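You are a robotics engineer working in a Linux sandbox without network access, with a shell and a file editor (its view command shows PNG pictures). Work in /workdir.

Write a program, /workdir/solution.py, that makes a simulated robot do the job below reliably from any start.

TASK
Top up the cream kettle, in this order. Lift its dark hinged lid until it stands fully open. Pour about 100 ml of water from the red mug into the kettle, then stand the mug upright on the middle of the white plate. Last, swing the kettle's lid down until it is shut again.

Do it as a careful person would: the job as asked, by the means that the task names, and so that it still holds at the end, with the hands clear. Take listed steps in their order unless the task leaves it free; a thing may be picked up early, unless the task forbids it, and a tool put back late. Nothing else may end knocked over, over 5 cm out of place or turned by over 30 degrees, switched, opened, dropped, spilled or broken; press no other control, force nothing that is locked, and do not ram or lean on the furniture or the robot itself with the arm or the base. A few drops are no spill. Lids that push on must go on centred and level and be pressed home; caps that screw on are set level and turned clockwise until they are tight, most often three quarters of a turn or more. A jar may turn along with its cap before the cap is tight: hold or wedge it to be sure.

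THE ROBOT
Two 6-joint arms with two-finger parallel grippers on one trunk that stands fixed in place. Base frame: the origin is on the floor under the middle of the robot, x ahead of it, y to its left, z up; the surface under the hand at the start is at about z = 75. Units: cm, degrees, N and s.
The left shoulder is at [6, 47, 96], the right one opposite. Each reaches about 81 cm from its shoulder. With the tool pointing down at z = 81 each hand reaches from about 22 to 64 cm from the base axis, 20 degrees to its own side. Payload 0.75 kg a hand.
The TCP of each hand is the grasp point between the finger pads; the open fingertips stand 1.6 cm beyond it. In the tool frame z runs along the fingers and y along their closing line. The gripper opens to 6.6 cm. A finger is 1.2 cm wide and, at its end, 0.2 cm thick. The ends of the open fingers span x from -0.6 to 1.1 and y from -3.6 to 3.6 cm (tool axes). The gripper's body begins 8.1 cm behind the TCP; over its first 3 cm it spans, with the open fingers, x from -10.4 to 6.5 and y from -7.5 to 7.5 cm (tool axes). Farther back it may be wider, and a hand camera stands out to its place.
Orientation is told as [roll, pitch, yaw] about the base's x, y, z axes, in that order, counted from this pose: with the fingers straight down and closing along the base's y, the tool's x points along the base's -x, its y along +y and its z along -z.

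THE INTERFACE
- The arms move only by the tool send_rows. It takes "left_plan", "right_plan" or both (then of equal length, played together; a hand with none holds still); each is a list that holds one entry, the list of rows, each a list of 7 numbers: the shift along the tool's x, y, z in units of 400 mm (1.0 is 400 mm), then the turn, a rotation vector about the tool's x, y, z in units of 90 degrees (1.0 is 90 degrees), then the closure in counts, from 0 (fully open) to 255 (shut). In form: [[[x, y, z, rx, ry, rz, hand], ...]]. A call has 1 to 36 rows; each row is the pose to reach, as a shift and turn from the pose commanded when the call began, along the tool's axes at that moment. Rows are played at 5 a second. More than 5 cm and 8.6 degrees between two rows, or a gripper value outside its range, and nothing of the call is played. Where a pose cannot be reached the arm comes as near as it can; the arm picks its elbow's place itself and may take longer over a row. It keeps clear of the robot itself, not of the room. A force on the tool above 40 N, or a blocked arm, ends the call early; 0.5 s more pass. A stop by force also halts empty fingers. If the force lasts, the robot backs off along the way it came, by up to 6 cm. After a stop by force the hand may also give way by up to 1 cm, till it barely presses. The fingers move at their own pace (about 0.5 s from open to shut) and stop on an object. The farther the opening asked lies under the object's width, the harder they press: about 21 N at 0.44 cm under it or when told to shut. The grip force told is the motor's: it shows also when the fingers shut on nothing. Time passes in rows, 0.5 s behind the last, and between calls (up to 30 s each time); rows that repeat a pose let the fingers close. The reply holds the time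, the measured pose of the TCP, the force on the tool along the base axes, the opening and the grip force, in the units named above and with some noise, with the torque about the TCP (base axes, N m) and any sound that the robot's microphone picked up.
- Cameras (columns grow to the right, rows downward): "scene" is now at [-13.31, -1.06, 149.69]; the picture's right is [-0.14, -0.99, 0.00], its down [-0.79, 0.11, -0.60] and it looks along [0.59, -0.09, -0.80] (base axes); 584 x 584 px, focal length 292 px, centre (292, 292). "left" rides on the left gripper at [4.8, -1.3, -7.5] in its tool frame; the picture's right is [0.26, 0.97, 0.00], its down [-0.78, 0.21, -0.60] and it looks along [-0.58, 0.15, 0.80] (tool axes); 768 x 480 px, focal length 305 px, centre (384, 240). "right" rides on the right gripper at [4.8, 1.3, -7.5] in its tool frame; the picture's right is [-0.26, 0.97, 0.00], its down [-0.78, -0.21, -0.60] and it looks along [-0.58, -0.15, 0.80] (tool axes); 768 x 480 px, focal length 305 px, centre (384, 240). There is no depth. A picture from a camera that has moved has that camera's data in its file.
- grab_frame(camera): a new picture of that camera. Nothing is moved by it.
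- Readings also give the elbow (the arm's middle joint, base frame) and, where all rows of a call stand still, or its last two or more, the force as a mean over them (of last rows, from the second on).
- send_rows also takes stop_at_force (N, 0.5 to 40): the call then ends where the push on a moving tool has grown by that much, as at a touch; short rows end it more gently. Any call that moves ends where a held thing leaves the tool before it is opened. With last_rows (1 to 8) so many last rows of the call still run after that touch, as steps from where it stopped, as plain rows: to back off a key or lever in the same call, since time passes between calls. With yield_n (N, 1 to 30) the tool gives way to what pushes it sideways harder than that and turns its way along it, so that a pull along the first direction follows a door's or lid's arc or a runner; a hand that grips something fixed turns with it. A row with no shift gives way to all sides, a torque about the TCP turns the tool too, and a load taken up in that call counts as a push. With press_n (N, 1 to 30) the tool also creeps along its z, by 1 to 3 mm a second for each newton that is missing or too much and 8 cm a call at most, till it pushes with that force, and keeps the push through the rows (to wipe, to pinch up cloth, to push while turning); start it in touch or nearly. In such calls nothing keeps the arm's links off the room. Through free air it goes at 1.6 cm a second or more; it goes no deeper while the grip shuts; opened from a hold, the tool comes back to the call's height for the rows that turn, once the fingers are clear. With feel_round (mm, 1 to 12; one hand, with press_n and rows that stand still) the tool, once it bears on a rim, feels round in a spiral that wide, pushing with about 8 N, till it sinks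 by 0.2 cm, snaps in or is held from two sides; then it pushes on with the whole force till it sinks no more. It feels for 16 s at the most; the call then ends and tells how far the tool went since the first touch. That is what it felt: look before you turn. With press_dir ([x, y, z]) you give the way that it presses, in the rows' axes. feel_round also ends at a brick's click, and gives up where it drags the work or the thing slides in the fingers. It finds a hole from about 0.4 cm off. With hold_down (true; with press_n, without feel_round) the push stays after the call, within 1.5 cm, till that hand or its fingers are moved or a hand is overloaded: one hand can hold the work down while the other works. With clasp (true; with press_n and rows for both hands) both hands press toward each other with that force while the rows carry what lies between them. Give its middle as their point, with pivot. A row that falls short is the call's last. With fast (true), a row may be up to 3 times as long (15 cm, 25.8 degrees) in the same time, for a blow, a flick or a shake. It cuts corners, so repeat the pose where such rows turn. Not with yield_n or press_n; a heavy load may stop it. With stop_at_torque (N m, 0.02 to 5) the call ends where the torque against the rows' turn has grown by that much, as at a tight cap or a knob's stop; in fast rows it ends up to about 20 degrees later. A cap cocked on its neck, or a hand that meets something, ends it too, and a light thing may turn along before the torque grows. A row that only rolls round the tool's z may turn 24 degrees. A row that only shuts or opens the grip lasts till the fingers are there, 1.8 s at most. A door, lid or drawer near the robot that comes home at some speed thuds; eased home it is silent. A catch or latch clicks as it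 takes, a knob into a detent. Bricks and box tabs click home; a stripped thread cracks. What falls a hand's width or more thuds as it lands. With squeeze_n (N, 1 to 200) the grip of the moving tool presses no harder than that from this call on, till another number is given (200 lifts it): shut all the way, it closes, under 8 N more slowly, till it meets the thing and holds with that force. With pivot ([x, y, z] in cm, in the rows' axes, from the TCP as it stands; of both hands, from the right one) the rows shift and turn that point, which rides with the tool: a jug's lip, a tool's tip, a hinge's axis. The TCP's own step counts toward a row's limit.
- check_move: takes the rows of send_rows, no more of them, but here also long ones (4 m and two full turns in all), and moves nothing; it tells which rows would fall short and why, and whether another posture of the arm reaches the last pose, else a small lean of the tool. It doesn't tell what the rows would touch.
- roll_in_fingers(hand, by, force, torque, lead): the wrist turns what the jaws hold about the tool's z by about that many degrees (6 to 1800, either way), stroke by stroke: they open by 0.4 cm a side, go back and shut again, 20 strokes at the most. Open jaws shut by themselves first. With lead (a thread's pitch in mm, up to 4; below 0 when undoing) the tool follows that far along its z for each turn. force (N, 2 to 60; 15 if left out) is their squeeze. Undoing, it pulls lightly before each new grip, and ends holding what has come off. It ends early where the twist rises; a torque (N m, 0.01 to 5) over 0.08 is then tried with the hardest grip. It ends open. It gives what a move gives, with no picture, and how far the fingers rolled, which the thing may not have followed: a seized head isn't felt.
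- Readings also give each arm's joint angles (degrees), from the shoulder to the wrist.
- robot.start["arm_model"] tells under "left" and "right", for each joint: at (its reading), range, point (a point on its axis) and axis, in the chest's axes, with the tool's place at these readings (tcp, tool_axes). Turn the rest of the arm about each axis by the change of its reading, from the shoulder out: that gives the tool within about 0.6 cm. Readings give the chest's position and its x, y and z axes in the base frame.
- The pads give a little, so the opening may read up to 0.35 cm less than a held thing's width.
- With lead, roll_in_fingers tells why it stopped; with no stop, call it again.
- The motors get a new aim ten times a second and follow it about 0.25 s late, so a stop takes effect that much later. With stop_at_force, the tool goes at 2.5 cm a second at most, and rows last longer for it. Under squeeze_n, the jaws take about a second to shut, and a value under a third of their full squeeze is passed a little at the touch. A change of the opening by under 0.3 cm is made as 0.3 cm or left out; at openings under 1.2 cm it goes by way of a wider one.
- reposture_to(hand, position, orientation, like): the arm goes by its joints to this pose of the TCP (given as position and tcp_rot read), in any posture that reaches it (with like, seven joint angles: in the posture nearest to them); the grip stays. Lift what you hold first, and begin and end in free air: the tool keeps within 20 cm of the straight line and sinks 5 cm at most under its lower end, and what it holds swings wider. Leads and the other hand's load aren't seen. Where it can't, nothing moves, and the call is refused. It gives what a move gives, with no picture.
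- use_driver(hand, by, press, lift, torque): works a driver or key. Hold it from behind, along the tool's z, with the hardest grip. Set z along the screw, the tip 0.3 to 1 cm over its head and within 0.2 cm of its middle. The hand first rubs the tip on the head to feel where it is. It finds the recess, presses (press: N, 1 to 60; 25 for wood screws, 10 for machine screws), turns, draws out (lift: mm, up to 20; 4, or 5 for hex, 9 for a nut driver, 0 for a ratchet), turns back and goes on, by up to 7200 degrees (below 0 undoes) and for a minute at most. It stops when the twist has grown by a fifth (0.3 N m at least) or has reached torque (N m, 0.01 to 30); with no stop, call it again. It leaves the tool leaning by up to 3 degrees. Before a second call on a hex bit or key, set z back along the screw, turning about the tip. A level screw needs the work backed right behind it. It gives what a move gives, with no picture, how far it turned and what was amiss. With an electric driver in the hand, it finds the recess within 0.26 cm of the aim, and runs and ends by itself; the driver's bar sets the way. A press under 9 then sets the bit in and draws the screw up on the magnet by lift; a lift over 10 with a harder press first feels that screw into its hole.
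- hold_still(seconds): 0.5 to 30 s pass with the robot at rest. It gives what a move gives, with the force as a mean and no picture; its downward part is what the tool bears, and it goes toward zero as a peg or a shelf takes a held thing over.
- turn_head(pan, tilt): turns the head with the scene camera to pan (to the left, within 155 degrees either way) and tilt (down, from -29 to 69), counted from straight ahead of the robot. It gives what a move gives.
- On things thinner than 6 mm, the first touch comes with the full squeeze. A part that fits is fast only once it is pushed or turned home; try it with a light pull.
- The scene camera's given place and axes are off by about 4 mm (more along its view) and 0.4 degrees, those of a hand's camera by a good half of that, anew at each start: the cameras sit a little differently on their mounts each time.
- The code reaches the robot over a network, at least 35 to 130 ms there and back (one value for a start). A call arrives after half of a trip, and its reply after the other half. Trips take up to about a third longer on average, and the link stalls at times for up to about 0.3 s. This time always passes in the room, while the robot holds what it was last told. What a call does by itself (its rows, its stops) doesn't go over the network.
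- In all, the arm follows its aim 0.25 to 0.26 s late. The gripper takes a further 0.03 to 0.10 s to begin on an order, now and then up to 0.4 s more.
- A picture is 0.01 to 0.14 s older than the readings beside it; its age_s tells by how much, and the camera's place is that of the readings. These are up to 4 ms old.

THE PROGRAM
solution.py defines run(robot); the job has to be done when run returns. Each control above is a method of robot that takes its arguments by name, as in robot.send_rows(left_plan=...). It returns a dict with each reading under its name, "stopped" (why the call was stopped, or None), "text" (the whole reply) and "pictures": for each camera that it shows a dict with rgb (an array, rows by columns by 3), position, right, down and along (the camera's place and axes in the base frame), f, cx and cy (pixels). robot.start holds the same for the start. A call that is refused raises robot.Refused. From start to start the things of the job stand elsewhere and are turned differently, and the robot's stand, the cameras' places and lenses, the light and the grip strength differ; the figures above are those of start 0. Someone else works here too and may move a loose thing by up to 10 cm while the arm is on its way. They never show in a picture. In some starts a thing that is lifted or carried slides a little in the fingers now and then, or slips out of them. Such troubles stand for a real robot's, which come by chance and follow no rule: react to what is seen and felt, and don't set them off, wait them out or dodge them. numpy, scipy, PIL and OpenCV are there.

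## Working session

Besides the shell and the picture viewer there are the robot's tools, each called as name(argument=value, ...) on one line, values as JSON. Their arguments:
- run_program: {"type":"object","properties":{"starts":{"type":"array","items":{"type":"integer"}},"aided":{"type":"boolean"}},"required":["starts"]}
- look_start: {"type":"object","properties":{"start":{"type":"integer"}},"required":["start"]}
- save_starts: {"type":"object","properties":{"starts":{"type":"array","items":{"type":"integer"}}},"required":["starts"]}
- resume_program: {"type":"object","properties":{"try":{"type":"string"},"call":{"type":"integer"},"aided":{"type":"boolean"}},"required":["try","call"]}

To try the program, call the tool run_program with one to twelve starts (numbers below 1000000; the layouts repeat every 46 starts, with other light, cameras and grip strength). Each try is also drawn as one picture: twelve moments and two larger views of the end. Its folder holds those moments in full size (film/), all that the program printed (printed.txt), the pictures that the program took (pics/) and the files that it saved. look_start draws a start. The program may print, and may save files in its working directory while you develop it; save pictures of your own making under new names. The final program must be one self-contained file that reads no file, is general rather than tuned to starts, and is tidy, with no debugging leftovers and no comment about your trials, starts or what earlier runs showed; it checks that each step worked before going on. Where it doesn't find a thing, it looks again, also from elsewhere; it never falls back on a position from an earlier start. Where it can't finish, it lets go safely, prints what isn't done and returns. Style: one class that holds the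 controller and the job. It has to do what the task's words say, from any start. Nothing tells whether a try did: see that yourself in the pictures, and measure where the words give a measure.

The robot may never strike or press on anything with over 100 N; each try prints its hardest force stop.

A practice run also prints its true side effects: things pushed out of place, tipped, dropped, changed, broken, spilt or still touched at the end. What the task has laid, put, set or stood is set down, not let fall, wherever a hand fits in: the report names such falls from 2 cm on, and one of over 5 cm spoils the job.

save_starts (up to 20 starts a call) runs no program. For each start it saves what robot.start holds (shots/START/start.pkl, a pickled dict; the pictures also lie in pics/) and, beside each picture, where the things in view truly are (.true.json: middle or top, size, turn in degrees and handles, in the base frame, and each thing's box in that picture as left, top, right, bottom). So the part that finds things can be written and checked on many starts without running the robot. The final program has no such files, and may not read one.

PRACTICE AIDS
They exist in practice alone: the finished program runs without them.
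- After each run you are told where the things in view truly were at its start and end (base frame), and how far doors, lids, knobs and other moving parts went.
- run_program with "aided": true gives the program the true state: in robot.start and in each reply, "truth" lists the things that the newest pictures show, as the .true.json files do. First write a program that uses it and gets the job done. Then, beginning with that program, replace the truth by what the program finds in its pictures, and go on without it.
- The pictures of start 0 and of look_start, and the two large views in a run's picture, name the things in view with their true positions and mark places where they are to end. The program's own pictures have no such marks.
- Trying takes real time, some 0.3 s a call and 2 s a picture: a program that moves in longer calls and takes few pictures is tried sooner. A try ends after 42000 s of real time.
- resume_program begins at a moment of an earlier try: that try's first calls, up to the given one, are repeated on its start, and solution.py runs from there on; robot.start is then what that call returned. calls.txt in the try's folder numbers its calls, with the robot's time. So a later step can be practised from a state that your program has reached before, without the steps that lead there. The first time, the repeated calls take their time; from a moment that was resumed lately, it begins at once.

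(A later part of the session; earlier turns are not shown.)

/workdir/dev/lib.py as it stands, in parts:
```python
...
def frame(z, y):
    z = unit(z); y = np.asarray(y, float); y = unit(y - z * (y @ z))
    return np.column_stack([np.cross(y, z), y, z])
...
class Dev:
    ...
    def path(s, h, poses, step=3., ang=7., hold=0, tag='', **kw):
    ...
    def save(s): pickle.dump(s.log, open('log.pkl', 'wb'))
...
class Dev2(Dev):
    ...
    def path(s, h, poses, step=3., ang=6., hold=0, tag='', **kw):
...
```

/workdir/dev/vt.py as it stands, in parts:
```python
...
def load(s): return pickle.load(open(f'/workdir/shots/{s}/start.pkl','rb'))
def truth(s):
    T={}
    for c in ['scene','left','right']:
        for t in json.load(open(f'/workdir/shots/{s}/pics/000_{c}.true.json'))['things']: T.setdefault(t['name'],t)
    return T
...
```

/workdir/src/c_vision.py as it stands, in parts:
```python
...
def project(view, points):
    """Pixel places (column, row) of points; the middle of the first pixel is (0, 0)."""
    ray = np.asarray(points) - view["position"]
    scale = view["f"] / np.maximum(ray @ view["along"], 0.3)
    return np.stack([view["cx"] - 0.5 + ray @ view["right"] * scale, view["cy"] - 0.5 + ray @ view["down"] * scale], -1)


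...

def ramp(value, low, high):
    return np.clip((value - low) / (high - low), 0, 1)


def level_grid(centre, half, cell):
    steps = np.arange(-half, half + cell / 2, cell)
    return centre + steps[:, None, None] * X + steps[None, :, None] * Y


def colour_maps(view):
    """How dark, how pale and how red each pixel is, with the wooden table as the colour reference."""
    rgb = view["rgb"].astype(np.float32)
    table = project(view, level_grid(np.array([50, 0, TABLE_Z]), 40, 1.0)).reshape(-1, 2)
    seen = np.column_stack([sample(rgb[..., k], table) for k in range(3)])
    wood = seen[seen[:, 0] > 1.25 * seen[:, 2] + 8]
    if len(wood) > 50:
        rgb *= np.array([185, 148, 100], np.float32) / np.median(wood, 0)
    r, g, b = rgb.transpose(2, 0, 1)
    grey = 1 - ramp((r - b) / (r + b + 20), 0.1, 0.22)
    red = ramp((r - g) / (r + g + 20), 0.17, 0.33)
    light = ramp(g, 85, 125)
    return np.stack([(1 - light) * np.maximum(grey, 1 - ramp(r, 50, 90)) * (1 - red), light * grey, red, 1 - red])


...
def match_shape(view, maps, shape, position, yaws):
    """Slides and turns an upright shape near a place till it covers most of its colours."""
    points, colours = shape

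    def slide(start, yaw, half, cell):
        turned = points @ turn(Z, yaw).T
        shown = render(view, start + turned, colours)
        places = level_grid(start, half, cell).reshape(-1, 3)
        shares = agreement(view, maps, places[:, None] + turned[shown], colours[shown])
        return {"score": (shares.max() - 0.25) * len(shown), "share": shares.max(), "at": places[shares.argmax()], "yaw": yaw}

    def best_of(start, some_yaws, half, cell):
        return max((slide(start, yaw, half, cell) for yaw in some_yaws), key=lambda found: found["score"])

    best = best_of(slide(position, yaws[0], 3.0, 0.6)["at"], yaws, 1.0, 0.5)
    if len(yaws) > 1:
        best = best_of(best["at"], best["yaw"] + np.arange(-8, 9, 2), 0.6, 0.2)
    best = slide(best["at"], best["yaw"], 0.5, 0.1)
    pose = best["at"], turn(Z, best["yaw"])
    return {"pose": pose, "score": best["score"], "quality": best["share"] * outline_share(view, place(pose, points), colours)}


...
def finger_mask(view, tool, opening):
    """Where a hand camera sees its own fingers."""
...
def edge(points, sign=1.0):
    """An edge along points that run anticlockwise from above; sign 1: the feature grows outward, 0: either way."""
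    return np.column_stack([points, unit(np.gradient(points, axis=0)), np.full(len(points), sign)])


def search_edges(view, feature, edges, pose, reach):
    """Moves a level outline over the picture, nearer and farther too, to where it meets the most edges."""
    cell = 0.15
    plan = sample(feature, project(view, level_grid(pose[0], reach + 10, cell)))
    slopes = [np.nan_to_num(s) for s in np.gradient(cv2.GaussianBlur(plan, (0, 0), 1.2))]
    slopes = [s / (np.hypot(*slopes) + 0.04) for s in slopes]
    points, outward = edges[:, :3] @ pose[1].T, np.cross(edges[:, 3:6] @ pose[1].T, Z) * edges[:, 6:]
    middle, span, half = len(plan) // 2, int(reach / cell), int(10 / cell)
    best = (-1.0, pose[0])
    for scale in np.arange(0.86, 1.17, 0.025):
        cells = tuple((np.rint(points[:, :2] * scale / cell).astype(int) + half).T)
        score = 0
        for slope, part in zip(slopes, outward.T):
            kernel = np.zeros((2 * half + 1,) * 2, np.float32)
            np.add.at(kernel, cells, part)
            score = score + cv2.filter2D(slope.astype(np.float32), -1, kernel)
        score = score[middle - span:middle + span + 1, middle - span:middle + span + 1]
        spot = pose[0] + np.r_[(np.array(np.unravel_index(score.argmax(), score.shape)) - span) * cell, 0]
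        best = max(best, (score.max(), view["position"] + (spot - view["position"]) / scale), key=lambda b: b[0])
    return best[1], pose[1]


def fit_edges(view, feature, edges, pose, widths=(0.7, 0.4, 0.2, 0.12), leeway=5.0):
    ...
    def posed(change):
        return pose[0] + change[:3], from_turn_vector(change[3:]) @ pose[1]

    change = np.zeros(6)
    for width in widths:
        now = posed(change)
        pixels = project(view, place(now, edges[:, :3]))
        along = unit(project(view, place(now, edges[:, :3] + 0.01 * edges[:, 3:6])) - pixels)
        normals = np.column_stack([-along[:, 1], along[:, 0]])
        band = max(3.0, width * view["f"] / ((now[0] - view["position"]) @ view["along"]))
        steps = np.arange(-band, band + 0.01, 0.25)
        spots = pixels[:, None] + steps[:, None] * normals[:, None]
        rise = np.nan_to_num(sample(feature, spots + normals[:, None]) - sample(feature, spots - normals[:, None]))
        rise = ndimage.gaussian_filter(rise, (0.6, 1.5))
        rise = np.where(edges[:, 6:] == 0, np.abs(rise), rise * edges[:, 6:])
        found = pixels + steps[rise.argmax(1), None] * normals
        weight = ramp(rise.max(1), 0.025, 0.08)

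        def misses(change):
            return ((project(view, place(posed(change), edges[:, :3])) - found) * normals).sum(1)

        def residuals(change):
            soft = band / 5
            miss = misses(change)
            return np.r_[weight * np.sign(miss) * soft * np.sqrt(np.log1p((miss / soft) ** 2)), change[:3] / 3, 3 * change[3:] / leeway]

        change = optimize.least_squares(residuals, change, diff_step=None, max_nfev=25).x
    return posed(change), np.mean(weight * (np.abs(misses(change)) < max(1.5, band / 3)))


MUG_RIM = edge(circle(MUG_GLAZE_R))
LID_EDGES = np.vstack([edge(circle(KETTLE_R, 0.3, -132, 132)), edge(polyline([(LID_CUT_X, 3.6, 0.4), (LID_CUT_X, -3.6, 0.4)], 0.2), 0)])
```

View /workdir/v/a.png

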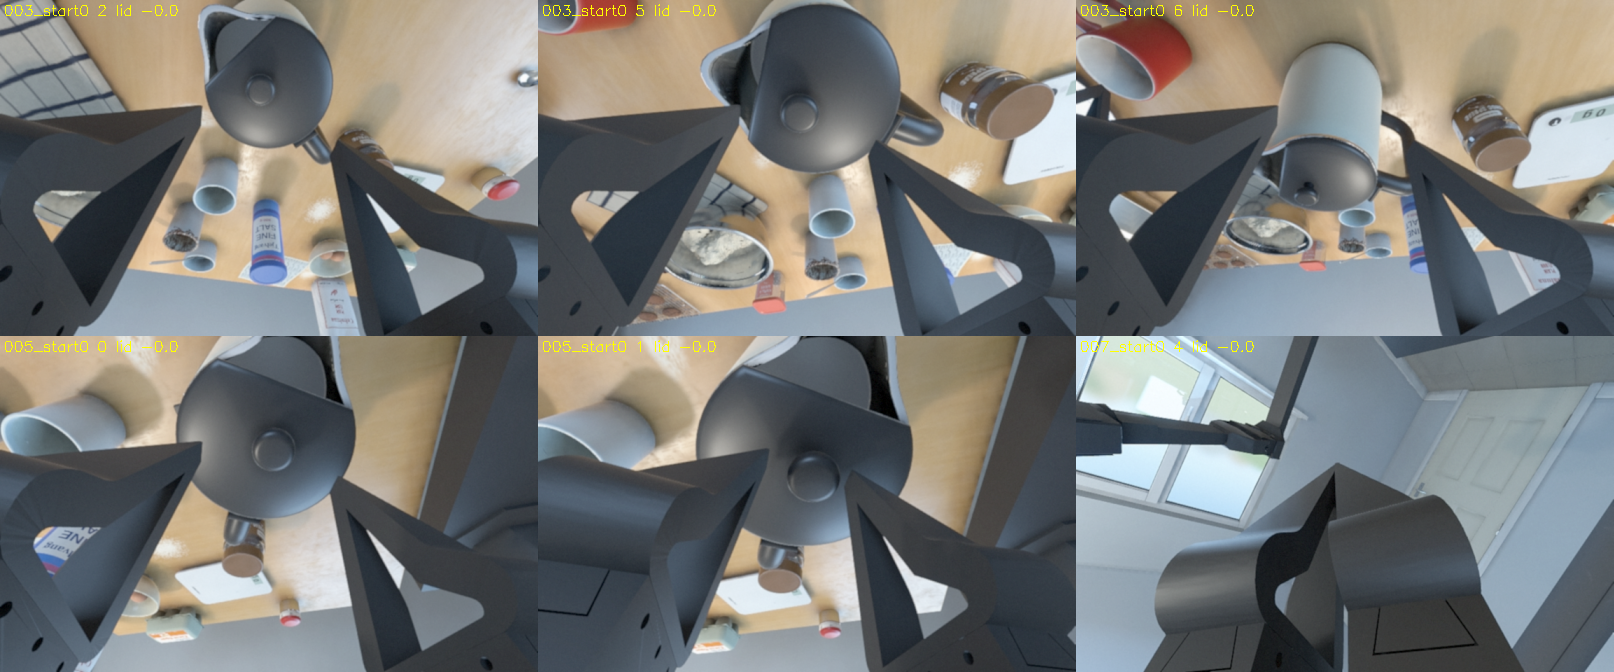

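```bash
cd /workdir; mkdir -p old; cp src/* old/; cat > src/a_geom.py <<'E'
"""Top up the kettle: open its lid, pour 100 ml from the mug, stand the mug on the plate, shut the lid.

Lengths are in cm and angles in degrees. A pose is a 4 x 4 matrix, and most helpers also take arrays of them.
The frames of the kettle, the mug and the plate lie in the middle of the rim, x toward the handle and z up.
"""
import itertools

import cv2
import numpy as np
from scipy import ndimage, optimize
from scipy.sparse.csgraph import dijkstra
from scipy.spatial import cKDTree
from scipy.spatial.transform import Rotation, Slerp

X, Y, Z = np.eye(3)
POUR_ML = 100.0
TABLE_Z = 75.0

KETTLE_HEIGHT, KETTLE_R, SPOUT_X = 19.6, 5.8, -8.15
LID_R, LID_CUT_X, LID_OPEN, LID_AJAR = 5.85, -4.2, 82.0, 3.0
HINGE, KNOB, KNOB_R = np.array([5.85, 0, 0.3]), np.array([-1.6, 0, 2.6]), 1.15
MUG_HEIGHT, MUG_R, MUG_GLAZE_R, MUG_INNER_R, MUG_DEPTH = 9.5, 3.9, 3.78, 3.4, 8.9
PLATE_HEIGHT, PLATE_R, PLATE_WELL = 2.2, 10.0, 0.8
DARK, PALE, RED, NOT_RED, WOOD = range(5)


# ---------------------------------------------------------------- geometry

def length(v):
    return np.linalg.norm(v, axis=-1)


def unit(v):
    return np.asarray(v, float) / length(v)[..., None]


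def wrap(angle):
    return (angle + 180.0) % 360.0 - 180.0


def ramp(value, low, high):
    return np.clip((value - low) / (high - low), 0, 1)


def heading(angle):
    a = np.radians(angle)
    return np.stack([np.cos(a), np.sin(a), np.zeros_like(a)], -1)


def bearing(v):
    return np.degrees(np.arctan2(v[..., 1], v[..., 0]))


def shift(direction, distance=1.0):
    vector = np.asarray(distance)[..., None] * direction
    pose = np.tile(np.eye(4), vector.shape[:-1] + (1, 1))
    pose[..., :3, 3] = vector
    return pose


def turn(axis, angle):
    cross = np.pad(np.cross(np.eye(3), axis), (0, 1))
    a = np.radians(angle)[..., None, None]
    return np.eye(4) + np.sin(a) * cross + (1 - np.cos(a)) * cross @ cross


def twist(vector):
    """The turn that a rotation vector stands for."""
    return turn(unit(vector + 1e-12), length(vector))


def twist_of(pose):
    return Rotation.from_matrix(pose[..., :3, :3]).as_rotvec(degrees=True)


def spot(pose):
    return pose[..., :3, 3]


def attitude(pose):
    return shift(-spot(pose)) @ pose


def yaw_of(pose):
    return bearing(pose[..., :3, 0])


def tilt_of(pose):
    return np.degrees(np.arccos(np.clip(pose[..., 2, 2], -1, 1)))


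def upright(position, yaw):
    return shift(position) @ turn(Z, yaw)


def invert(pose):
    return np.linalg.inv(pose)


def place(pose, points):
    return points @ np.swapaxes(pose[..., :3, :3], -1, -2) + spot(pose)[..., None, :]


def paces(poses, step, swing):
    """How far along a path each of its poses lies, in paces of step cm or swing degrees."""
    moves = invert(poses[:-1]) @ poses[1:]
    return np.r_[0, np.cumsum(np.maximum(length(spot(moves)) / step, length(twist_of(moves)) / swing) + 1e-6)]


def resample(poses, marks, wanted):
    wanted = np.clip(wanted, marks[0], marks[-1])
    result = shift(np.column_stack([np.interp(wanted, marks, column) for column in spot(poses).T]))
    result[:, :3, :3] = Slerp(marks, Rotation.from_matrix(poses[:, :3, :3]))(wanted).as_matrix()
    return result


def subdivide(poses, step, swing):
    marks = paces(poses, step, swing)
    return resample(poses, marks, np.linspace(0, marks[-1], int(marks[-1]) + 2))


def combinations(*choices):
    return np.array(list(itertools.product(*choices)), float).T


# ---------------------------------------------------------------- shapes, as clouds of surface points

def circle(radius, z=0.0, start=0.0, end=360.0, count=120):
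    return radius * heading(np.linspace(start, end, count, endpoint=False)) + z * Z


def polyline(corners, gap):
    corners = np.asarray(corners, float)
    run = np.r_[0, np.cumsum(length(np.diff(corners, axis=0)))]
    at = np.linspace(0, run[-1], int(run[-1] / gap) + 2)
    return np.column_stack([np.interp(at, run, column) for column in corners.T])


def lathe(profile, gap):
    return np.vstack([circle(r, z, count=int(2 * np.pi * r / gap) + 1) for r, z in polyline(profile, gap)])


def tube(corners, radius, gap):
    """A round bar along a line of (x, z) corners."""
    line = polyline([(x, 0, z) for x, z in corners], gap)
    side = np.cross(unit(np.gradient(line, axis=0)), Y)
    return np.vstack([line + a * side + b * Y for a, b, _ in circle(radius, count=int(2 * np.pi * radius / gap) + 1)])


def box(xs, ys, zs, gap):
    axes = [np.linspace(a, b, int(np.ceil(abs(b - a) / gap)) + 1) for a, b in (xs, ys, zs)]
    points = np.stack(np.meshgrid(*axes), -1).reshape(-1, 3)
    return points[((points == points.min(0)) | (points == points.max(0))).any(1)]


def painted(*parts):
    return np.vstack([p for p, _ in parts]), np.concatenate([np.full(len(p), colour) for p, colour in parts])


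def lid_pose(angle):
    """The lid's pose in the kettle's frame."""
    return shift(HINGE) @ turn(Y, angle) @ shift(-HINGE)


def lid_shape(gap):
    dome = lathe([(0, 1.35), (2.5, 1.2), (4.5, 0.8), (LID_R, 0.35), (LID_R, 0.05), (0, 0.05)], gap)
    knob = lathe([(0, 0.45), (0.9, 0.45), (KNOB_R, 0), (0.4, -0.6), (0.4, -1.3)], gap)
    return np.vstack([dome[dome[:, 0] > LID_CUT_X], KNOB + knob])


def with_spout(points):
    """Draws points of the kettle's round wall out into its spout."""
    beak = ramp(np.abs(bearing(points)), 138, 180) ** 1.6 * ramp(points[:, 2], -5, 0)
    return points + np.outer(beak, (SPOUT_X + KETTLE_R) * X)


def kettle_shape(gap, lid_angle=None):
    body = with_spout(lathe([(KETTLE_R, 0), (7.6, -18.0)], gap))
    handle = tube([(6, -1.8), (9.8, -1.4), (11.6, -2.4), (12.4, -4.5), (12.5, -12.5), (11.4, -14.6), (7.5, -15.8)], 1.15, gap)
    parts = [(body, PALE), (lathe([(7.75, -18.2), (7.75, -KETTLE_HEIGHT)], gap), DARK), (handle, DARK)]
    if lid_angle is not None:
        mouth = np.vstack([body[body[:, 2] > -gap / 2] * share for share in np.arange(0.9, 0, -gap / 8)])
        parts += [(mouth, DARK), (place(lid_pose(lid_angle), lid_shape(gap)), DARK)]
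    return painted(*parts)


def mug_shape(gap):
    handle = tube([(3.9, -1.7), (5.6, -1.4), (6.7, -2.3), (7.0, -3.8), (6.2, -5.8), (3.9, -7.6)], 0.75, gap)
    return painted((lathe([(MUG_R, -0.2), (MUG_R, -MUG_HEIGHT), (0, -MUG_HEIGHT)], gap), RED), (handle, RED),
                   (lathe([(MUG_GLAZE_R, 0), (0, 0)], gap), NOT_RED))


def plate_shape(gap):
    return painted((lathe([(PLATE_R, 0), (6, PLATE_WELL - PLATE_HEIGHT), (0, PLATE_WELL - PLATE_HEIGHT)], gap), PALE))


def finger_shape(side, opening, gap):
    """One finger in the tool's frame: a wedge that widens from its tip toward the rail."""
    slices = []
    for z in np.r_[np.arange(1.6, -4.2, -gap), np.arange(-4.2, -7.6, -gap)]:
        t = min(1.0, (1.6 - z) / 5.8)
        slices.append(box((-0.35 - 1.95 * t, 0.85 + 1.5 * t), (0, 0.2 + 2.2 * t), (z, z), gap))
    return (np.vstack(slices) + opening / 2 * Y) * [1, side, 1]


def hand_shape(gap, opening=None):
    """The rail, the motor, the wrist, the camera brackets and, given their opening, the fingers."""
    parts = [box((-3.3, 2), (-7.5, 7.5), (-9.8, -7.5), gap), box((-3.5, 2.5), (-3, 3), (-23, -9.8), gap),
             box((-10.6, -3.5), (-2.6, 2.6), (-13.3, -9.3), gap), box((2, 6.5), (-2.8, 2.8), (-9.2, -7), gap)]
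    return np.vstack(parts + [finger_shape(side, opening, gap / 2) for side in (-1, 1) if opening is not None])


E
cat > src/b_arm.py <<'E'
# ---------------------------------------------------------------- the arms and the room round them

SHOULDERS = {"left": np.array([6.0, 47.0, 96.0]), "right": np.array([6.0, -47.0, 96.0])}
UPPER_ARM, FOREARM, WRIST_TO_TCP, UPPER_ARM_KINK = 30.585, 30.0, 19.98, 11.24
LOWEST = np.array([-175, -104, 2, -175, 6, -175])  # the wrist is kept bent one way, off its singular pose
HIGHEST = np.array([175, 70, 178, 175, 126, 175])
JOINT_PLAY = np.array([0.3, 1.1, 0.5, 0.3, 0.3, 0.3])  # how far friction holds each joint behind its command
FULL_OPENING = 6.6
TRUNK_FRONT, TRUNK_TOP = 19.0, 84.0
DOWN = turn(Y, 180)


def joints_of(hand, tool):
    wrist = spot(tool) - WRIST_TO_TCP * tool[..., :3, 2] - SHOULDERS[hand]
    reach = length(wrist)

    def corner(near, far):
        return np.degrees(np.arccos(np.clip((near ** 2 + reach ** 2 - far ** 2) / (2 * near * reach), -1, 1)))

    slope = np.degrees(np.arccos(wrist[..., 2] / reach))
    upper, fore = slope - corner(UPPER_ARM, FOREARM) - UPPER_ARM_KINK, slope + corner(FOREARM, UPPER_ARM)
    rest = turn(Y, -fore) @ turn(Z, -bearing(wrist)) @ tool
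    return np.stack([bearing(wrist), upper, fore - upper,
                     bearing(rest[..., :2, 2]), tilt_of(rest), bearing(rest[..., 2, :2] * [-1, 1])], -1)


def tool_of(hand, joints):
    waist, shoulder, elbow, roll, bend, spin = np.moveaxis(joints, -1, 0)
    return (shift(SHOULDERS[hand]) @ turn(Z, waist) @ turn(Y, shoulder + UPPER_ARM_KINK) @ shift(Z, UPPER_ARM)
            @ turn(Y, elbow - UPPER_ARM_KINK) @ shift(Z, FOREARM)
            @ turn(Z, roll) @ turn(Y, bend) @ turn(Z, spin) @ shift(Z, WRIST_TO_TCP))


def unease(margin):
    """The cost of a margin: none from 1 on, and growing without bound as it shrinks to nothing."""
    return np.where(margin > 0, (1 / np.clip(margin, 1e-3, 1) - 1) ** 2, np.inf)


def strain(hand, tools):
    """The cost of poses for being near full stretch, a joint's limit, or the hand meeting its own forearm."""
    joints = joints_of(hand, tools)
    forearm = turn(Z, -joints[..., 5]) @ turn(Y, -joints[..., 4])
    bracket = place(np.swapaxes(forearm, -1, -2), np.array([[-10.6, -2.6, 6.7], [-10.6, 2.6, 6.7]]))
    margins = [ramp(joints[..., 2] - UPPER_ARM_KINK, 14, 40),
               ramp(np.minimum(joints - LOWEST, HIGHEST - joints).min(-1), 0, 16),
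               ramp(length(np.maximum(bracket, [-np.inf, -np.inf, 0])).min(-1), 4, 7)]
    return unease(np.array(margins)).sum(0)


def crowding(room, tools, body, wanted):
    """The cost of poses for bringing a cloud nearer than wanted to the room's things, the table or the trunk."""
    points = place(tools, body)
    trunk = np.hypot(np.maximum(points[..., 0] - TRUNK_FRONT, 0), np.maximum(points[..., 2] - TRUNK_TOP, 0))
    gaps = np.min([room.query(points, distance_upper_bound=wanted)[0], points[..., 2] - TABLE_Z, trunk], 0)
    return unease(ramp(gaps.min(-1), 0.8, wanted))


def route(hand, start, goal, room, body, mug_in_tool=None):
    """A clear path between two poses through a random web of waypoints; a held mug is kept from tipping."""
    rng, count = np.random.default_rng(0), 160
    to_wrist = shift(Z, -WRIST_TO_TCP)
    ends = np.array([start, goal]) @ to_wrist
    share = rng.uniform(0, 1, count)
    like = attitude(resample(ends, [0, 1], rng.uniform(-0.5, 1.5, count)))
    if mug_in_tool is None:
        level = np.tile(DOWN, (count, 1, 1))
    else:
        level = turn(Z, yaw_of(like @ mug_in_tool)) @ attitude(invert(mug_in_tool))
    like[::2] = level[::2]
    spin = turn(Z, rng.uniform(-180, 180, count) * rng.choice([0, 0.3, 1], count))
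    scatter = rng.normal([0, 0, 4], 6, (count, 3))
    nodes = np.concatenate([ends, shift(spot(resample(ends, [0, 1], share)) + scatter) @ spin @ like])
    nodes = nodes[(strain(hand, nodes @ invert(to_wrist)) < 2) | (np.arange(count + 2) < 2)]
    joints = joints_of(hand, nodes @ invert(to_wrist))
    costs = length((joints[:, None] - joints) * [1, 1, 0.6, 0.3, 0.4, 0.2]) + 3

    def leg(a, b):
        return subdivide(nodes[[a, b]], 1.5, 4) @ invert(to_wrist)

    def hardship(tools):
        if np.abs(np.diff(joints_of(hand, tools), axis=0)).max() > 30:
            return np.inf
        if mug_in_tool is not None and tilt_of(tools @ mug_in_tool).max() > 5 + tilt_of([start, goal] @ mug_in_tool).max():
            return np.inf
        each = strain(hand, tools) + crowding(room, tools, body, 5.0)
        at_an_end = np.min([length(spot(tools) - spot(end)) + length(twist_of(invert(end) @ tools)) / 4 for end in (start, goal)], 0) < 3
        return 4 * np.where(at_an_end, np.minimum(each, 10), each).sum()

    judged = set()
    while True:
        total, before = dijkstra(costs, indices=0, return_predecessors=True)
        if total[1] > 2000:
            raise RuntimeError(f"the {hand} arm has no clear way")
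        legs = [(before[1], 1)]
        while legs[0][0]:
            legs.insert(0, (before[legs[0][0]], legs[0][0]))
        if judged.issuperset(legs):
            return [leg(a, b) for a, b in legs]
        for a, b in set(legs) - judged:
            costs[a, b] = costs[b, a] = costs[a, b] + hardship(leg(a, b))
            judged.update([(a, b), (b, a)])


E
python3 - <<'E'
import re
s=open('/workdir/src/c_vision.py').read()
s=s.replace('''def ramp(value, low, high):
    return np.clip((value - low) / (high - low), 0, 1)


''','')
s=s.replace("light * grey, red, 1 - red])","light * grey, red, 1 - red,\n                     (1 - grey) * (1 - red) * ramp(r, 50, 90)])")
s=s.replace("How dark, how pale and how red each pixel is, with the wooden table as the colour reference.","How much of each of the five colours every pixel has, with the wooden table as the reference.")
s=s.replace("turned = points @ turn(Z, yaw).T","turned = place(turn(Z, yaw), points)")
s=s.replace('pose = best["at"], turn(Z, best["yaw"])','pose = upright(best["at"], best["yaw"])')
s=s.replace("level_grid(pose[0], reach + 10, cell)","level_grid(spot(pose), reach + 12, cell)").replace("int(10 / cell)","int(12 / cell)")
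s=s.replace("edges[:, :3] @ pose[1].T, np.cross(edges[:, 3:6] @ pose[1].T, Z)","place(attitude(pose), edges[:, :3]), np.cross(place(attitude(pose), edges[:, 3:6]), Z)")
s=s.replace("best = (-1.0, pose[0])","best = (-1.0, spot(pose))").replace("        spot = pose[0] + np.r_","        seen = spot(pose) + np.r_").replace('(spot - view["position"])','(seen - view["position"])')
s=s.replace("return best[1], pose[1]","return shift(best[1]) @ attitude(pose)")
s=s.replace("return pose[0] + change[:3], from_turn_vector(change[3:]) @ pose[1]","return shift(spot(pose) + change[:3]) @ twist(change[3:]) @ attitude(pose)")
s=s.replace("(now[0] - view","(spot(now) - view").replace("spots","probes").replace("diff_step=None, ","").replace("edge(circle(KETTLE_R, 0.3","edge(circle(LID_R, 0.3")
open('/workdir/src/c_vision.py','w').write(s)
E
cat > dev/hv.py <<'E'
import time,vt,sys,glob
for f in sorted(glob.glob('/workdir/src/[a-e]_*.py')): exec(compile(open(f).read(),f,'exec'))
np.set_printoptions(precision=2,suppress=True,linewidth=200)
def toolof(p,h=None):
    h=h or p['cam'];l=p['last'];r=l[h+'_tcp_rot']
    return shift(np.array(l[h+'_position']))@turn(Z,r[2])@turn(Y,r[1])@turn(X,r[0])@DOWN
def prep(p):
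    p['hidden']=finger_mask(p,toolof(p),p['last'][p['cam']+'_gripper_width']);return p
def draw(p,pts,im=None,col=(0,255,0)):
    if im is None:
        im=(255*(p['rgb']/255.)**.7).astype(np.uint8)
        if 'hidden' in p: im[cv2.Canny(p['hidden'].astype(np.uint8)*255,50,100)>0]=(0,0,255)
    for u,v in np.rint(project(p,pts)).astype(int):
        if 0<=v<im.shape[0] and 0<=u<im.shape[1]: im[v,u]=col
    return im
def true_mug(T): return upright(np.r_[(T['mug']['centre']-1.9*heading(T['mug']['yaw']))[:2],T['mug']['centre'][2]+4.75],T['mug']['yaw'])
def true_kettle(T):
    y=T['kettle']['yaw'];return upright(np.r_[(T['kettle']['centre']-2.8*heading(y))[:2],94.6],y)
def true_plate(T): return shift(np.r_[T['side plate']['centre'][:2],77.2])
E
cd dev; cat > t1.py <<'E'
from hv import *
d=vt.load(0)
for h in SHOULDERS:
    t=toolof({'last':d},h);q=joints_of(h,t);print(q,d[h+'_joint angles'],np.abs(tool_of(h,q)-t).max())
print(len(hand_shape(2,2)),len(hand_shape(2)),len(mug_shape(1.2)[0]),len(kettle_shape(.6,82)[0]))
for s in range(0,36,4):
    T=vt.truth(s);k=true_kettle(T);L=T['kettle lid']
    print(place(invert(k),np.array([L['centre'],L['handles'][0],L['pivot']])).ravel())
E
python3 t1.py
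```

```text
[-59.58  11.09  57.73  -0.1  111.81 -59.41] [59.6, 11.0, 0.0, 57.8, 0.1, 111.8, 59.4] 7.105427357601002e-15
[ 60.49  25.34  35.81   0.06 119.57  60.42] [60.5, 25.4, 0.0, 35.6, 0.1, 119.7, 60.4] 2.842170943040401e-14
630 296 317 4487
[-0.    0.09  0.3  -1.61 -0.    2.6   5.85  0.07  0.3 ]
[-0.02  0.01  0.3  -1.62 -0.06  2.6   5.81  0.02  0.3 ]
[ 0.02 -0.01  0.3  -1.59 -0.01  2.6   5.75 -0.09  0.3 ]
[-0.02  0.04  0.3  -1.64 -0.06  2.6   5.83  0.03  0.3 ]
[ 0.03  0.03  0.3  -1.59 -0.01  2.6   5.76  0.02  0.3 ]
[-0.06 -0.01  0.3  -1.68 -0.1   2.6   5.8  -0.04  0.3 ]
[-0.06  0.12  0.3  -1.67  0.    2.6   5.82 -0.01  0.3 ]
[-0.09  0.05  0.3  -1.71 -0.02  2.6   5.78 -0.03  0.3 ]
[-0.01  0.04  0.3  -1.62 -0.01  2.6   5.81 -0.06  0.3 ]
```

```bash
cd /workdir; cat > src/d_plan.py <<'E'
# ---------------------------------------------------------------- grips and paths

PAD = np.array([0.2, 0, 0.7])
RIM_DEPTH = 0.9


def path_strain(hand, paths):
    """The worst strain along each path; a path on which a joint would have to go the other way round is ruled out."""
    jumps = np.abs(np.diff(joints_of(hand, paths), axis=-2)).max((-1, -2))
    return np.where(jumps < 100, strain(hand, paths).max(-1), np.inf)


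def cheapest(costs, further_cost, limit=12.0):
    """The index and total of the cheapest choice under a limit; further costs are worked out only while they matter."""
    best = None, limit
    for index in np.argsort(costs):
        if costs[index] >= best[1]:
            break
        best = min(best, (index, costs[index] + further_cost(index)), key=lambda choice: choice[1])
    return best


def knob_grip(lid_angle, swivel, lean_shut, lean_open):
    """The tool on the lid's knob, in the kettle's frame; the knob may pivot between the pads as the lid rises."""
    lean = lean_shut + (lean_open - lean_shut) * ramp(lid_angle, 0, LID_OPEN)
    return lid_pose(lid_angle) @ shift(KNOB) @ turn(Z, swivel) @ DOWN @ turn(Y, lean) @ shift(-PAD)


def plan_knob(hand, kettle, swing):
    """The best (swivel, lean_shut, lean_open) for taking the lid by its knob through a swing, and its cost."""
    leans = range(-50, 51, 10)
    grips = combinations(range(0, 360, 10), leans, leans)
    paths = kettle @ knob_grip(np.linspace(0, swing, 8), *grips[..., None])
    paths = np.concatenate([shift(Z, 3.5) @ paths[:, :1] @ shift(Z, -2), paths, paths[:, -1:] @ shift(Z, -3)], 1)
    pivoting = np.abs(grips[2] - grips[1])
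    costs = path_strain(hand, paths) + (pivoting / 60) ** 2 + ((grips[1] - 10) / 45) ** 2 + (grips[2] / 55) ** 4
    room, body = cKDTree(place(kettle, kettle_shape(0.7)[0])), hand_shape(2.0)
    index, cost = cheapest(costs, lambda i: crowding(room, paths[i], body, 4.0).max(), 6.0)
    return (None, np.inf) if index is None else (grips[:, index], cost)


def rim_grip(azimuth, side, lean):
    """The tool pinching the mug's wall, in the mug's frame; a positive lean brings the camera over the mug."""
    return (turn(Z, azimuth) @ shift(np.array([(MUG_R + MUG_INNER_R) / 2, 0, -RIM_DEPTH])) @ turn(Z, 90 * side)
            @ DOWN @ turn(Y, lean) @ shift(X, -PAD[0]))


def pouring(tilt, aim, lip, extra_height):
    """The mug in the kettle's frame, tipped toward a heading over the point of its rim at the azimuth lip."""
    slope = np.radians(np.maximum(tilt, 30))
    height = extra_height + np.maximum(4.3 / np.tan(slope) + 2.4 / np.sin(slope), 3.5)
    return (shift(X, -0.8) @ turn(Z, aim) @ shift(X, -1.5) @ shift(Z, height) @ turn(Y, tilt)
            @ shift(X, -MUG_R) @ turn(Z, -lip))


E
cd dev; cat > t2.py <<'E'
from hv import *
def pours(hand,k,offs,leans):
    C=combinations(range(0,360,10),offs,(-1,1),leans,(0,2,4))
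    aim,off,side,lean,ex=C[...,None]
    tilt=np.array([40,50,60,70,80,88.])
    mugs=k@pouring(tilt,aim,180+off,ex);paths=mugs@rim_grip(0*off,side,lean)
    costs=path_strain(hand,paths)+(C[1]/60)**2+((C[3]-10)/30)**2+C[4]/5
    room=cKDTree(place(k,kettle_shape(.7,82)[0]));body=hand_shape(2,.5);m=mug_shape(1.2)[0];m=m[m[:,0]<4]
    lid=cKDTree(place(k@lid_pose(82),lid_shape(.7)))
    i,c=cheapest(costs,lambda i:crowding(room,paths[i],body,4).max()+crowding(lid,mugs[i],m,3).max())
    return '--' if i is None else f'{c:.1f} {C[:,i].astype(int)}'
for s in range(36):
    T=vt.truth(s);k=true_kettle(T);t=time.time()
    print(s,f"{length((spot(k)-SHOULDERS['left'])[:2]):.0f} {wrap(yaw_of(k)-bearing(spot(k)-SHOULDERS['left'])):.0f}",*['%s %.1f'%plan_knob(h,k,sw) for h,sw in (('left',88),('right',88))],'|',pours('left',k,[0],range(0,31,10)),'|',pours('left',k,[0],range(-30,31,10)),'|',pours('left',k,range(-90,91,30),range(0,31,10)),'| R',pours('right',k,range(-90,91,30),range(0,31,10)),round(time.time()-t,1))
E
python3 t2.py
```

```text
0 49 99 [170.  10.  10.] 0.0 None inf | 1.9 [70  0 -1 30  4] | 1.9 [70  0 -1 30  4] | 1.9 [70 30 -1 30  4] | R -- 3.8
1 53 12 None inf None inf | 3.9 [60  0 -1 30  4] | 2.4 [290   0  -1 -30   0] | 1.9 [70 30 -1 30  4] | R -- 3.3
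2 57 148 [10. 20.  0.] 0.2 None inf | -- | -- | -- | R -- 2.4
3 59 -176 [30. 30. 20.] 0.3 None inf | -- | -- | -- | R -- 2.2
4 59 107 [30. 30. 10.] 0.3 None inf | -- | -- | 2.0 [60 30 -1 30  4] | R -- 1.0
5 60 145 [10. 30.  0.] 0.4 None inf | -- | -- | -- | R 2.8 [60 30 -1 30  4] 2.5
6 51 120 [30. 10. 10.] 0.0 None inf | 2.1 [60  0 -1 20  4] | 2.1 [60  0 -1 20  4] | 1.9 [70 30 -1 30  4] | R -- 3.7
7 55 140 [ 0. 20.  0.] 0.2 None inf | -- | -- | 6.2 [50 30 -1 30  4] | R -- 3.6
8 56 -106 [320.  20.  10.] 0.1 [ 0. 50. 10.] 2.1 | 2.9 [300   0   1  30   4] | 2.9 [300   0   1  30   4] | 1.9 [290 -30   1  30   4] | R -- 2.0
9 52 141 [10. 10.  0.] 0.0 None inf | 3.1 [40  0 -1 30  4] | 3.1 [40  0 -1 30  4] | 2.0 [60 30 -1 30  4] | R -- 2.5
10 63 -146 [340.  30.  10.] 0.7 None inf | -- | -- | -- | R -- 1.1
11 50 22 None inf None inf | 3.9 [60  0 -1 30  4] | 2.4 [ 70   0   1 -30   0] | 1.9 [70 30 -1 30  4] | R -- 4.5
12 47 142 [320.  10.  10.] 0.0 None inf | 2.1 [60  0 -1 20  4] | 2.1 [60  0 -1 20  4] | 1.9 [70 30 -1 30  4] | R -- 4.9
13 52 137 [10. 10.  0.] 0.0 None inf | 2.5 [50  0 -1 20  4] | 2.5 [50  0 -1 20  4] | 2.0 [60 30 -1 30  4] | R -- 3.3
14 52 108 [40. 10. 10.] 0.0 None inf | 1.9 [70  0 -1 30  4] | 1.9 [70  0 -1 30  4] | 1.9 [70 30 -1 30  4] | R -- 3.1
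15 49 131 [320.  10.  10.] 0.0 None inf | 2.1 [60  0 -1 20  4] | 2.1 [60  0 -1 20  4] | 1.9 [70 30 -1 30  4] | R 4.8 [80 30 -1 30  2] 4.9
16 56 -75 [ 90. -20. -40.] 0.8 None inf | 3.4 [280   0   1  30   0] | 3.3 [290   0  -1 -20   4] | 3.4 [280   0   1  30   0] | R -- 3.3
17 53 117 [40. 10. 10.] 0.0 None inf | 2.2 [60  0 -1 20  4] | 2.2 [60  0 -1 20  4] | 1.9 [70 30 -1 30  4] | R -- 3.0
18 61 152 [10. 30.  0.] 0.4 None inf | -- | -- | -- | R -- 1.5
19 52 -116 [330.  10.  10.] 0.0 None inf | 2.1 [300   0   1  20   4] | 2.1 [300   0   1  20   4] | 1.9 [290 -30   1  30   4] | R -- 3.1
20 58 107 [50. 20. 10.] 0.1 None inf | 5.3 [50  0 -1 30  4] | 5.3 [50  0 -1 30  4] | 1.9 [70 30 -1 30  4] | R -- 1.5
21 66 135 [30. 40. 20.] 0.7 None inf | -- | -- | -- | R -- 0.7
22 55 112 [40. 20. 10.] 0.1 None inf | 2.4 [50  0 -1 30  4] | 2.4 [50  0 -1 30  4] | 1.9 [70 30 -1 30  4] | R -- 2.2
23 50 124 [30. 10. 10.] 0.0 None inf | 2.1 [60  0 -1 20  4] | 2.1 [60  0 -1 20  4] | 1.9 [70 30 -1 30  4] | R -- 4.2
24 55 -96 [220.  20.  20.] 0.1 None inf | 2.0 [290   0   1  30   4] | 2.0 [290   0   1  30   4] | 1.9 [290 -30   1  30   4] | R -- 2.0
25 52 -37 None inf None inf | 2.9 [320   0   1  30   4] | 2.4 [290   0  -1 -30   0] | 1.9 [290 -30   1  30   4] | R -- 3.1
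26 57 -73 [280.  20.  50.] 1.0 None inf | 6.5 [280   0   1  30   0] | 2.7 [290   0  -1 -20   2] | 6.5 [280   0   1  30   0] | R -- 4.1
27 48 30 None inf None inf | 2.8 [50  0 -1 30  4] | 2.4 [ 70   0   1 -30   0] | 1.9 [70 30 -1 30  4] | R -- 5.4
28 50 1 None inf None inf | 2.5 [280   0   1  30   0] | 2.4 [ 70   0   1 -30   0] | 1.9 [290 -30   1  30   4] | R -- 4.9
29 55 -127 [330.  20.  10.] 0.1 None inf | 3.5 [320   0   1  30   4] | 3.5 [320   0   1  30   4] | 2.0 [300 -30   1  30   4] | R -- 2.1
30 54 125 [30. 10. 10.] 0.0 None inf | 2.4 [50  0 -1 20  4] | 2.4 [50  0 -1 20  4] | 1.9 [70 30 -1 30  4] | R -- 2.8
31 53 62 [280. -10. -50.] 1.3 None inf | -- | 2.5 [ 70   0   1 -20   2] | 2.7 [60 30 -1 30  4] | R -- 4.2
32 42 -160 [170.  10.  10.] 0.0 None inf | 1.9 [290   0   1  30   4] | 1.9 [290   0   1  30   4] | 1.9 [290 -30   1  30   4] | R -- 6.2
33 53 -39 None inf None inf | 4.3 [320   0   1  30   4] | 2.4 [290   0  -1 -30   0] | 1.9 [290 -30   1  30   4] | R -- 4.0
34 54 -159 [30. 20. 10.] 0.1 None inf | -- | -- | -- | R -- 5.8
35 56 20 None inf None inf | 8.5 [50  0 -1 30  4] | 2.4 [ 70   0   1 -30   0] | 1.9 [70 30 -1 30  4] | R -- 2.3
```

```bash
cd /workdir/dev; cat > t2.py <<'E'
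from hv import *
body=hand_shape(2,.5);m=mug_shape(1.2)[0];m=m[m[:,0]<4]
room=cKDTree(kettle_shape(.7,82)[0]+[50,0,94.6]);lid=cKDTree(place(lid_pose(82),lid_shape(.7))+[50,0,94.6]);K0=shift(np.array([50,0,94.6]))
C=combinations(range(0,360,10),range(-120,121,30),(-1,1),range(-45,46,15),(0,3))
aim,off,side,lean,ex=C[...,None]
tilt=np.array([48,60,74,88.])
mugs=pouring(tilt,aim,180+off,ex);paths=mugs@rim_grip(0*off,side,lean)
import os
if os.path.exists('/tmp/cr.npy'): cr=np.load('/tmp/cr.npy')
else:
    cr=np.concatenate([crowding(room,K0@paths[i:i+100],body,4).max(-1)+crowding(lid,K0@mugs[i:i+100],m,2.5).max(-1) for i in range(0,len(paths),100)]);np.save('/tmp/cr.npy',cr)
for s in range(36):
    T=vt.truth(s);k=true_kettle(T);o=f"{s:2d} {length((spot(k)-SHOULDERS['left'])[:2]):.0f} {wrap(yaw_of(k)-bearing(spot(k)-SHOULDERS['left'])):4.0f}"
    for h,masks in (('left',[(C[1]==0),(abs(C[1])<=60)&(abs(C[3])<=30),(C[3]>=0)&(C[3]<=30),(abs(C[3])<=30)]),('right',[(abs(C[3])<=30)])):
        c=path_strain(h,k@paths)+cr+(C[1]/90)**2+(C[3]/45)**2+C[4]/6
        for mk in masks:
            i=np.argmin(np.where(mk,c,np.inf));o+=' | '+(f'{c[i]:4.1f} '+' '.join('%4d'%v for v in C[:,i]) if c[i]<20 and mk[i] else ' '*29)
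    print(o)
E
time python3 t2.py
```

```text
 0 49   99 |  1.0   70    0   -1   45    0 |  1.3   70   30   -1   30    3 |  1.3   70   30   -1   30    3 |  1.3   70   30   -1   30    3 |                              
 1 53   12 |  0.8  280    0   -1  -30    0 |  0.8  280    0   -1  -30    0 |  1.3   70   30   -1   30    3 |  0.8  280    0   -1  -30    0 |                              
 2 57  148 |                               |  5.6   50   30   -1   30    3 |  5.6   50   30   -1   30    3 |  5.6   50   30   -1   30    3 |                              
 3 59 -176 |                               |                               |                               |                               |                              
 4 59  107 |  1.9   60    0   -1   45    0 |  1.3   70   30   -1   30    3 |  1.3   70   30   -1   30    3 |  1.3   70   30   -1   30    3 |                              
 5 60  145 |                               | 12.0   50   30   -1   30    3 | 12.0   50   30   -1   30    3 | 12.0   50   30   -1   30    3 |  1.0   70    0    1  -30    0
 6 51  120 |  1.0   70    0   -1   45    0 |  1.3   70   30   -1   30    3 |  1.3   70   30   -1   30    3 |  1.3   70   30   -1   30    3 |                              
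 7 55  140 | 16.3   40    0   -1   45    3 |  1.8   60   30   -1   30    3 |  1.8   60   30   -1   30    3 |  1.8   60   30   -1   30    3 |                              
 8 56 -106 |  1.0  290    0    1   45    0 |  1.3  290  -30    1   30    3 |  1.3  290  -30    1   30    3 |  1.3  290  -30    1   30    3 |                              
 9 52  141 |  7.4   50    0   -1   45    3 |  1.3   70   30   -1   30    3 |  1.3   70   30   -1   30    3 |  1.3   70   30   -1   30    3 |                              
10 63 -146 |                               |                               |                               |                               |                              
11 50   22 |  0.8   80    0    1  -30    0 |  0.8   80    0    1  -30    0 |  1.3   70   30   -1   30    3 |  0.8   80    0    1  -30    0 |                              
12 47  142 |  1.1   70    0   -1   45    0 |  1.3   70   30   -1   30    3 |  1.3   70   30   -1   30    3 |  1.3   70   30   -1   30    3 |  5.8   80   30   -1   30    3
13 52  137 |  3.0   50    0   -1   45    3 |  1.3   70   30   -1   30    3 |  1.3   70   30   -1   30    3 |  1.3   70   30   -1   30    3 | 17.5   90   60    1  -30    3
14 52  108 |  1.0   70    0   -1   45    0 |  1.3   70   30   -1   30    3 |  1.3   70   30   -1   30    3 |  1.3   70   30   -1   30    3 |                              
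15 49  131 |  1.0   70    0   -1   45    0 |  1.3   70   30   -1   30    3 |  1.3   70   30   -1   30    3 |  1.3   70   30   -1   30    3 |  1.8   80    0    1  -30    0
16 56  -75 |  1.0  290    0    1   45    0 |  1.4  300    0   -1  -30    3 |  1.8  280    0    1   30    0 |  1.4  300    0   -1  -30    3 |                              
17 53  117 |  1.1   70    0   -1   45    0 |  1.3   70   30   -1   30    3 |  1.3   70   30   -1   30    3 |  1.3   70   30   -1   30    3 |                              
18 61  152 |                               |                               |                               |                               |                              
19 52 -116 |  1.0  290    0    1   45    0 |  1.3  290  -30    1   30    3 |  1.3  290  -30    1   30    3 |  1.3  290  -30    1   30    3 |                              
20 58  107 |  1.6   60    0   -1   45    0 |  1.3   70   30   -1   30    3 |  1.3   70   30   -1   30    3 |  1.3   70   30   -1   30    3 |                              
21 66  135 |                               |                               |                               |                               |                              
22 55  112 |  1.6   70    0   -1   45    0 |  1.3   70   30   -1   30    3 |  1.3   70   30   -1   30    3 |  1.3   70   30   -1   30    3 |                              
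23 50  124 |  1.0   70    0   -1   45    0 |  1.3   70   30   -1   30    3 |  1.3   70   30   -1   30    3 |  1.3   70   30   -1   30    3 |                              
24 55  -96 |  1.0  290    0    1   45    0 |  1.3  290  -30    1   30    3 |  1.3  290  -30    1   30    3 |  1.3  290  -30    1   30    3 |                              
25 52  -37 |  0.8  280    0   -1  -30    0 |  0.8  280    0   -1  -30    0 |  1.3  290  -30    1   30    3 |  0.8  280    0   -1  -30    0 |                              
26 57  -73 |  1.0  290    0    1   45    0 |  1.2  300    0   -1  -30    3 |  1.9  300  -30    1   30    3 |  1.2  300    0   -1  -30    3 |                              
27 48   30 |  0.8   80    0    1  -30    0 |  0.8   80    0    1  -30    0 |  1.3   70   30   -1   30    3 |  0.8   80    0    1  -30    0 |                              
28 50    1 |  0.8  280    0   -1  -30    0 |  0.8  280    0   -1  -30    0 |  1.3   70   30   -1   30    3 |  0.8  280    0   -1  -30    0 |                              
29 55 -127 |  3.3  310    0    1   45    3 |  1.3  290  -30    1   30    3 |  1.3  290  -30    1   30    3 |  1.3  290  -30    1   30    3 |                              
30 54  125 |  1.7   60    0   -1   45    0 |  1.3   70   30   -1   30    3 |  1.3   70   30   -1   30    3 |  1.3   70   30   -1   30    3 |                              
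31 53   62 |  1.1   60    0    1  -30    3 |  1.1   60    0    1  -30    3 |  1.3   70   30   -1   30    3 |  1.1   60    0    1  -30    3 |                              
32 42 -160 |  1.1  290    0    1   45    0 |  1.3  290  -30    1   30    3 |  1.3  290  -30    1   30    3 |  1.3  290  -30    1   30    3 |                              
33 53  -39 |  0.8  280    0   -1  -30    0 |  0.8  280    0   -1  -30    0 |  1.3  290  -30    1   30    3 |  0.8  280    0   -1  -30    0 |                              
34 54 -159 |                               |  5.4  310  -30    1   30    3 |  5.4  310  -30    1   30    3 |  5.4  310  -30    1   30    3 |                              
35 56   20 |  0.8   80    0    1  -30    0 |  0.8   80    0    1  -30    0 |  1.3   70   30   -1   30    3 |  0.8   80    0    1  -30    0 |                              
real	0m22.709s
user	0m22.041s
sys	0m0.832s
```

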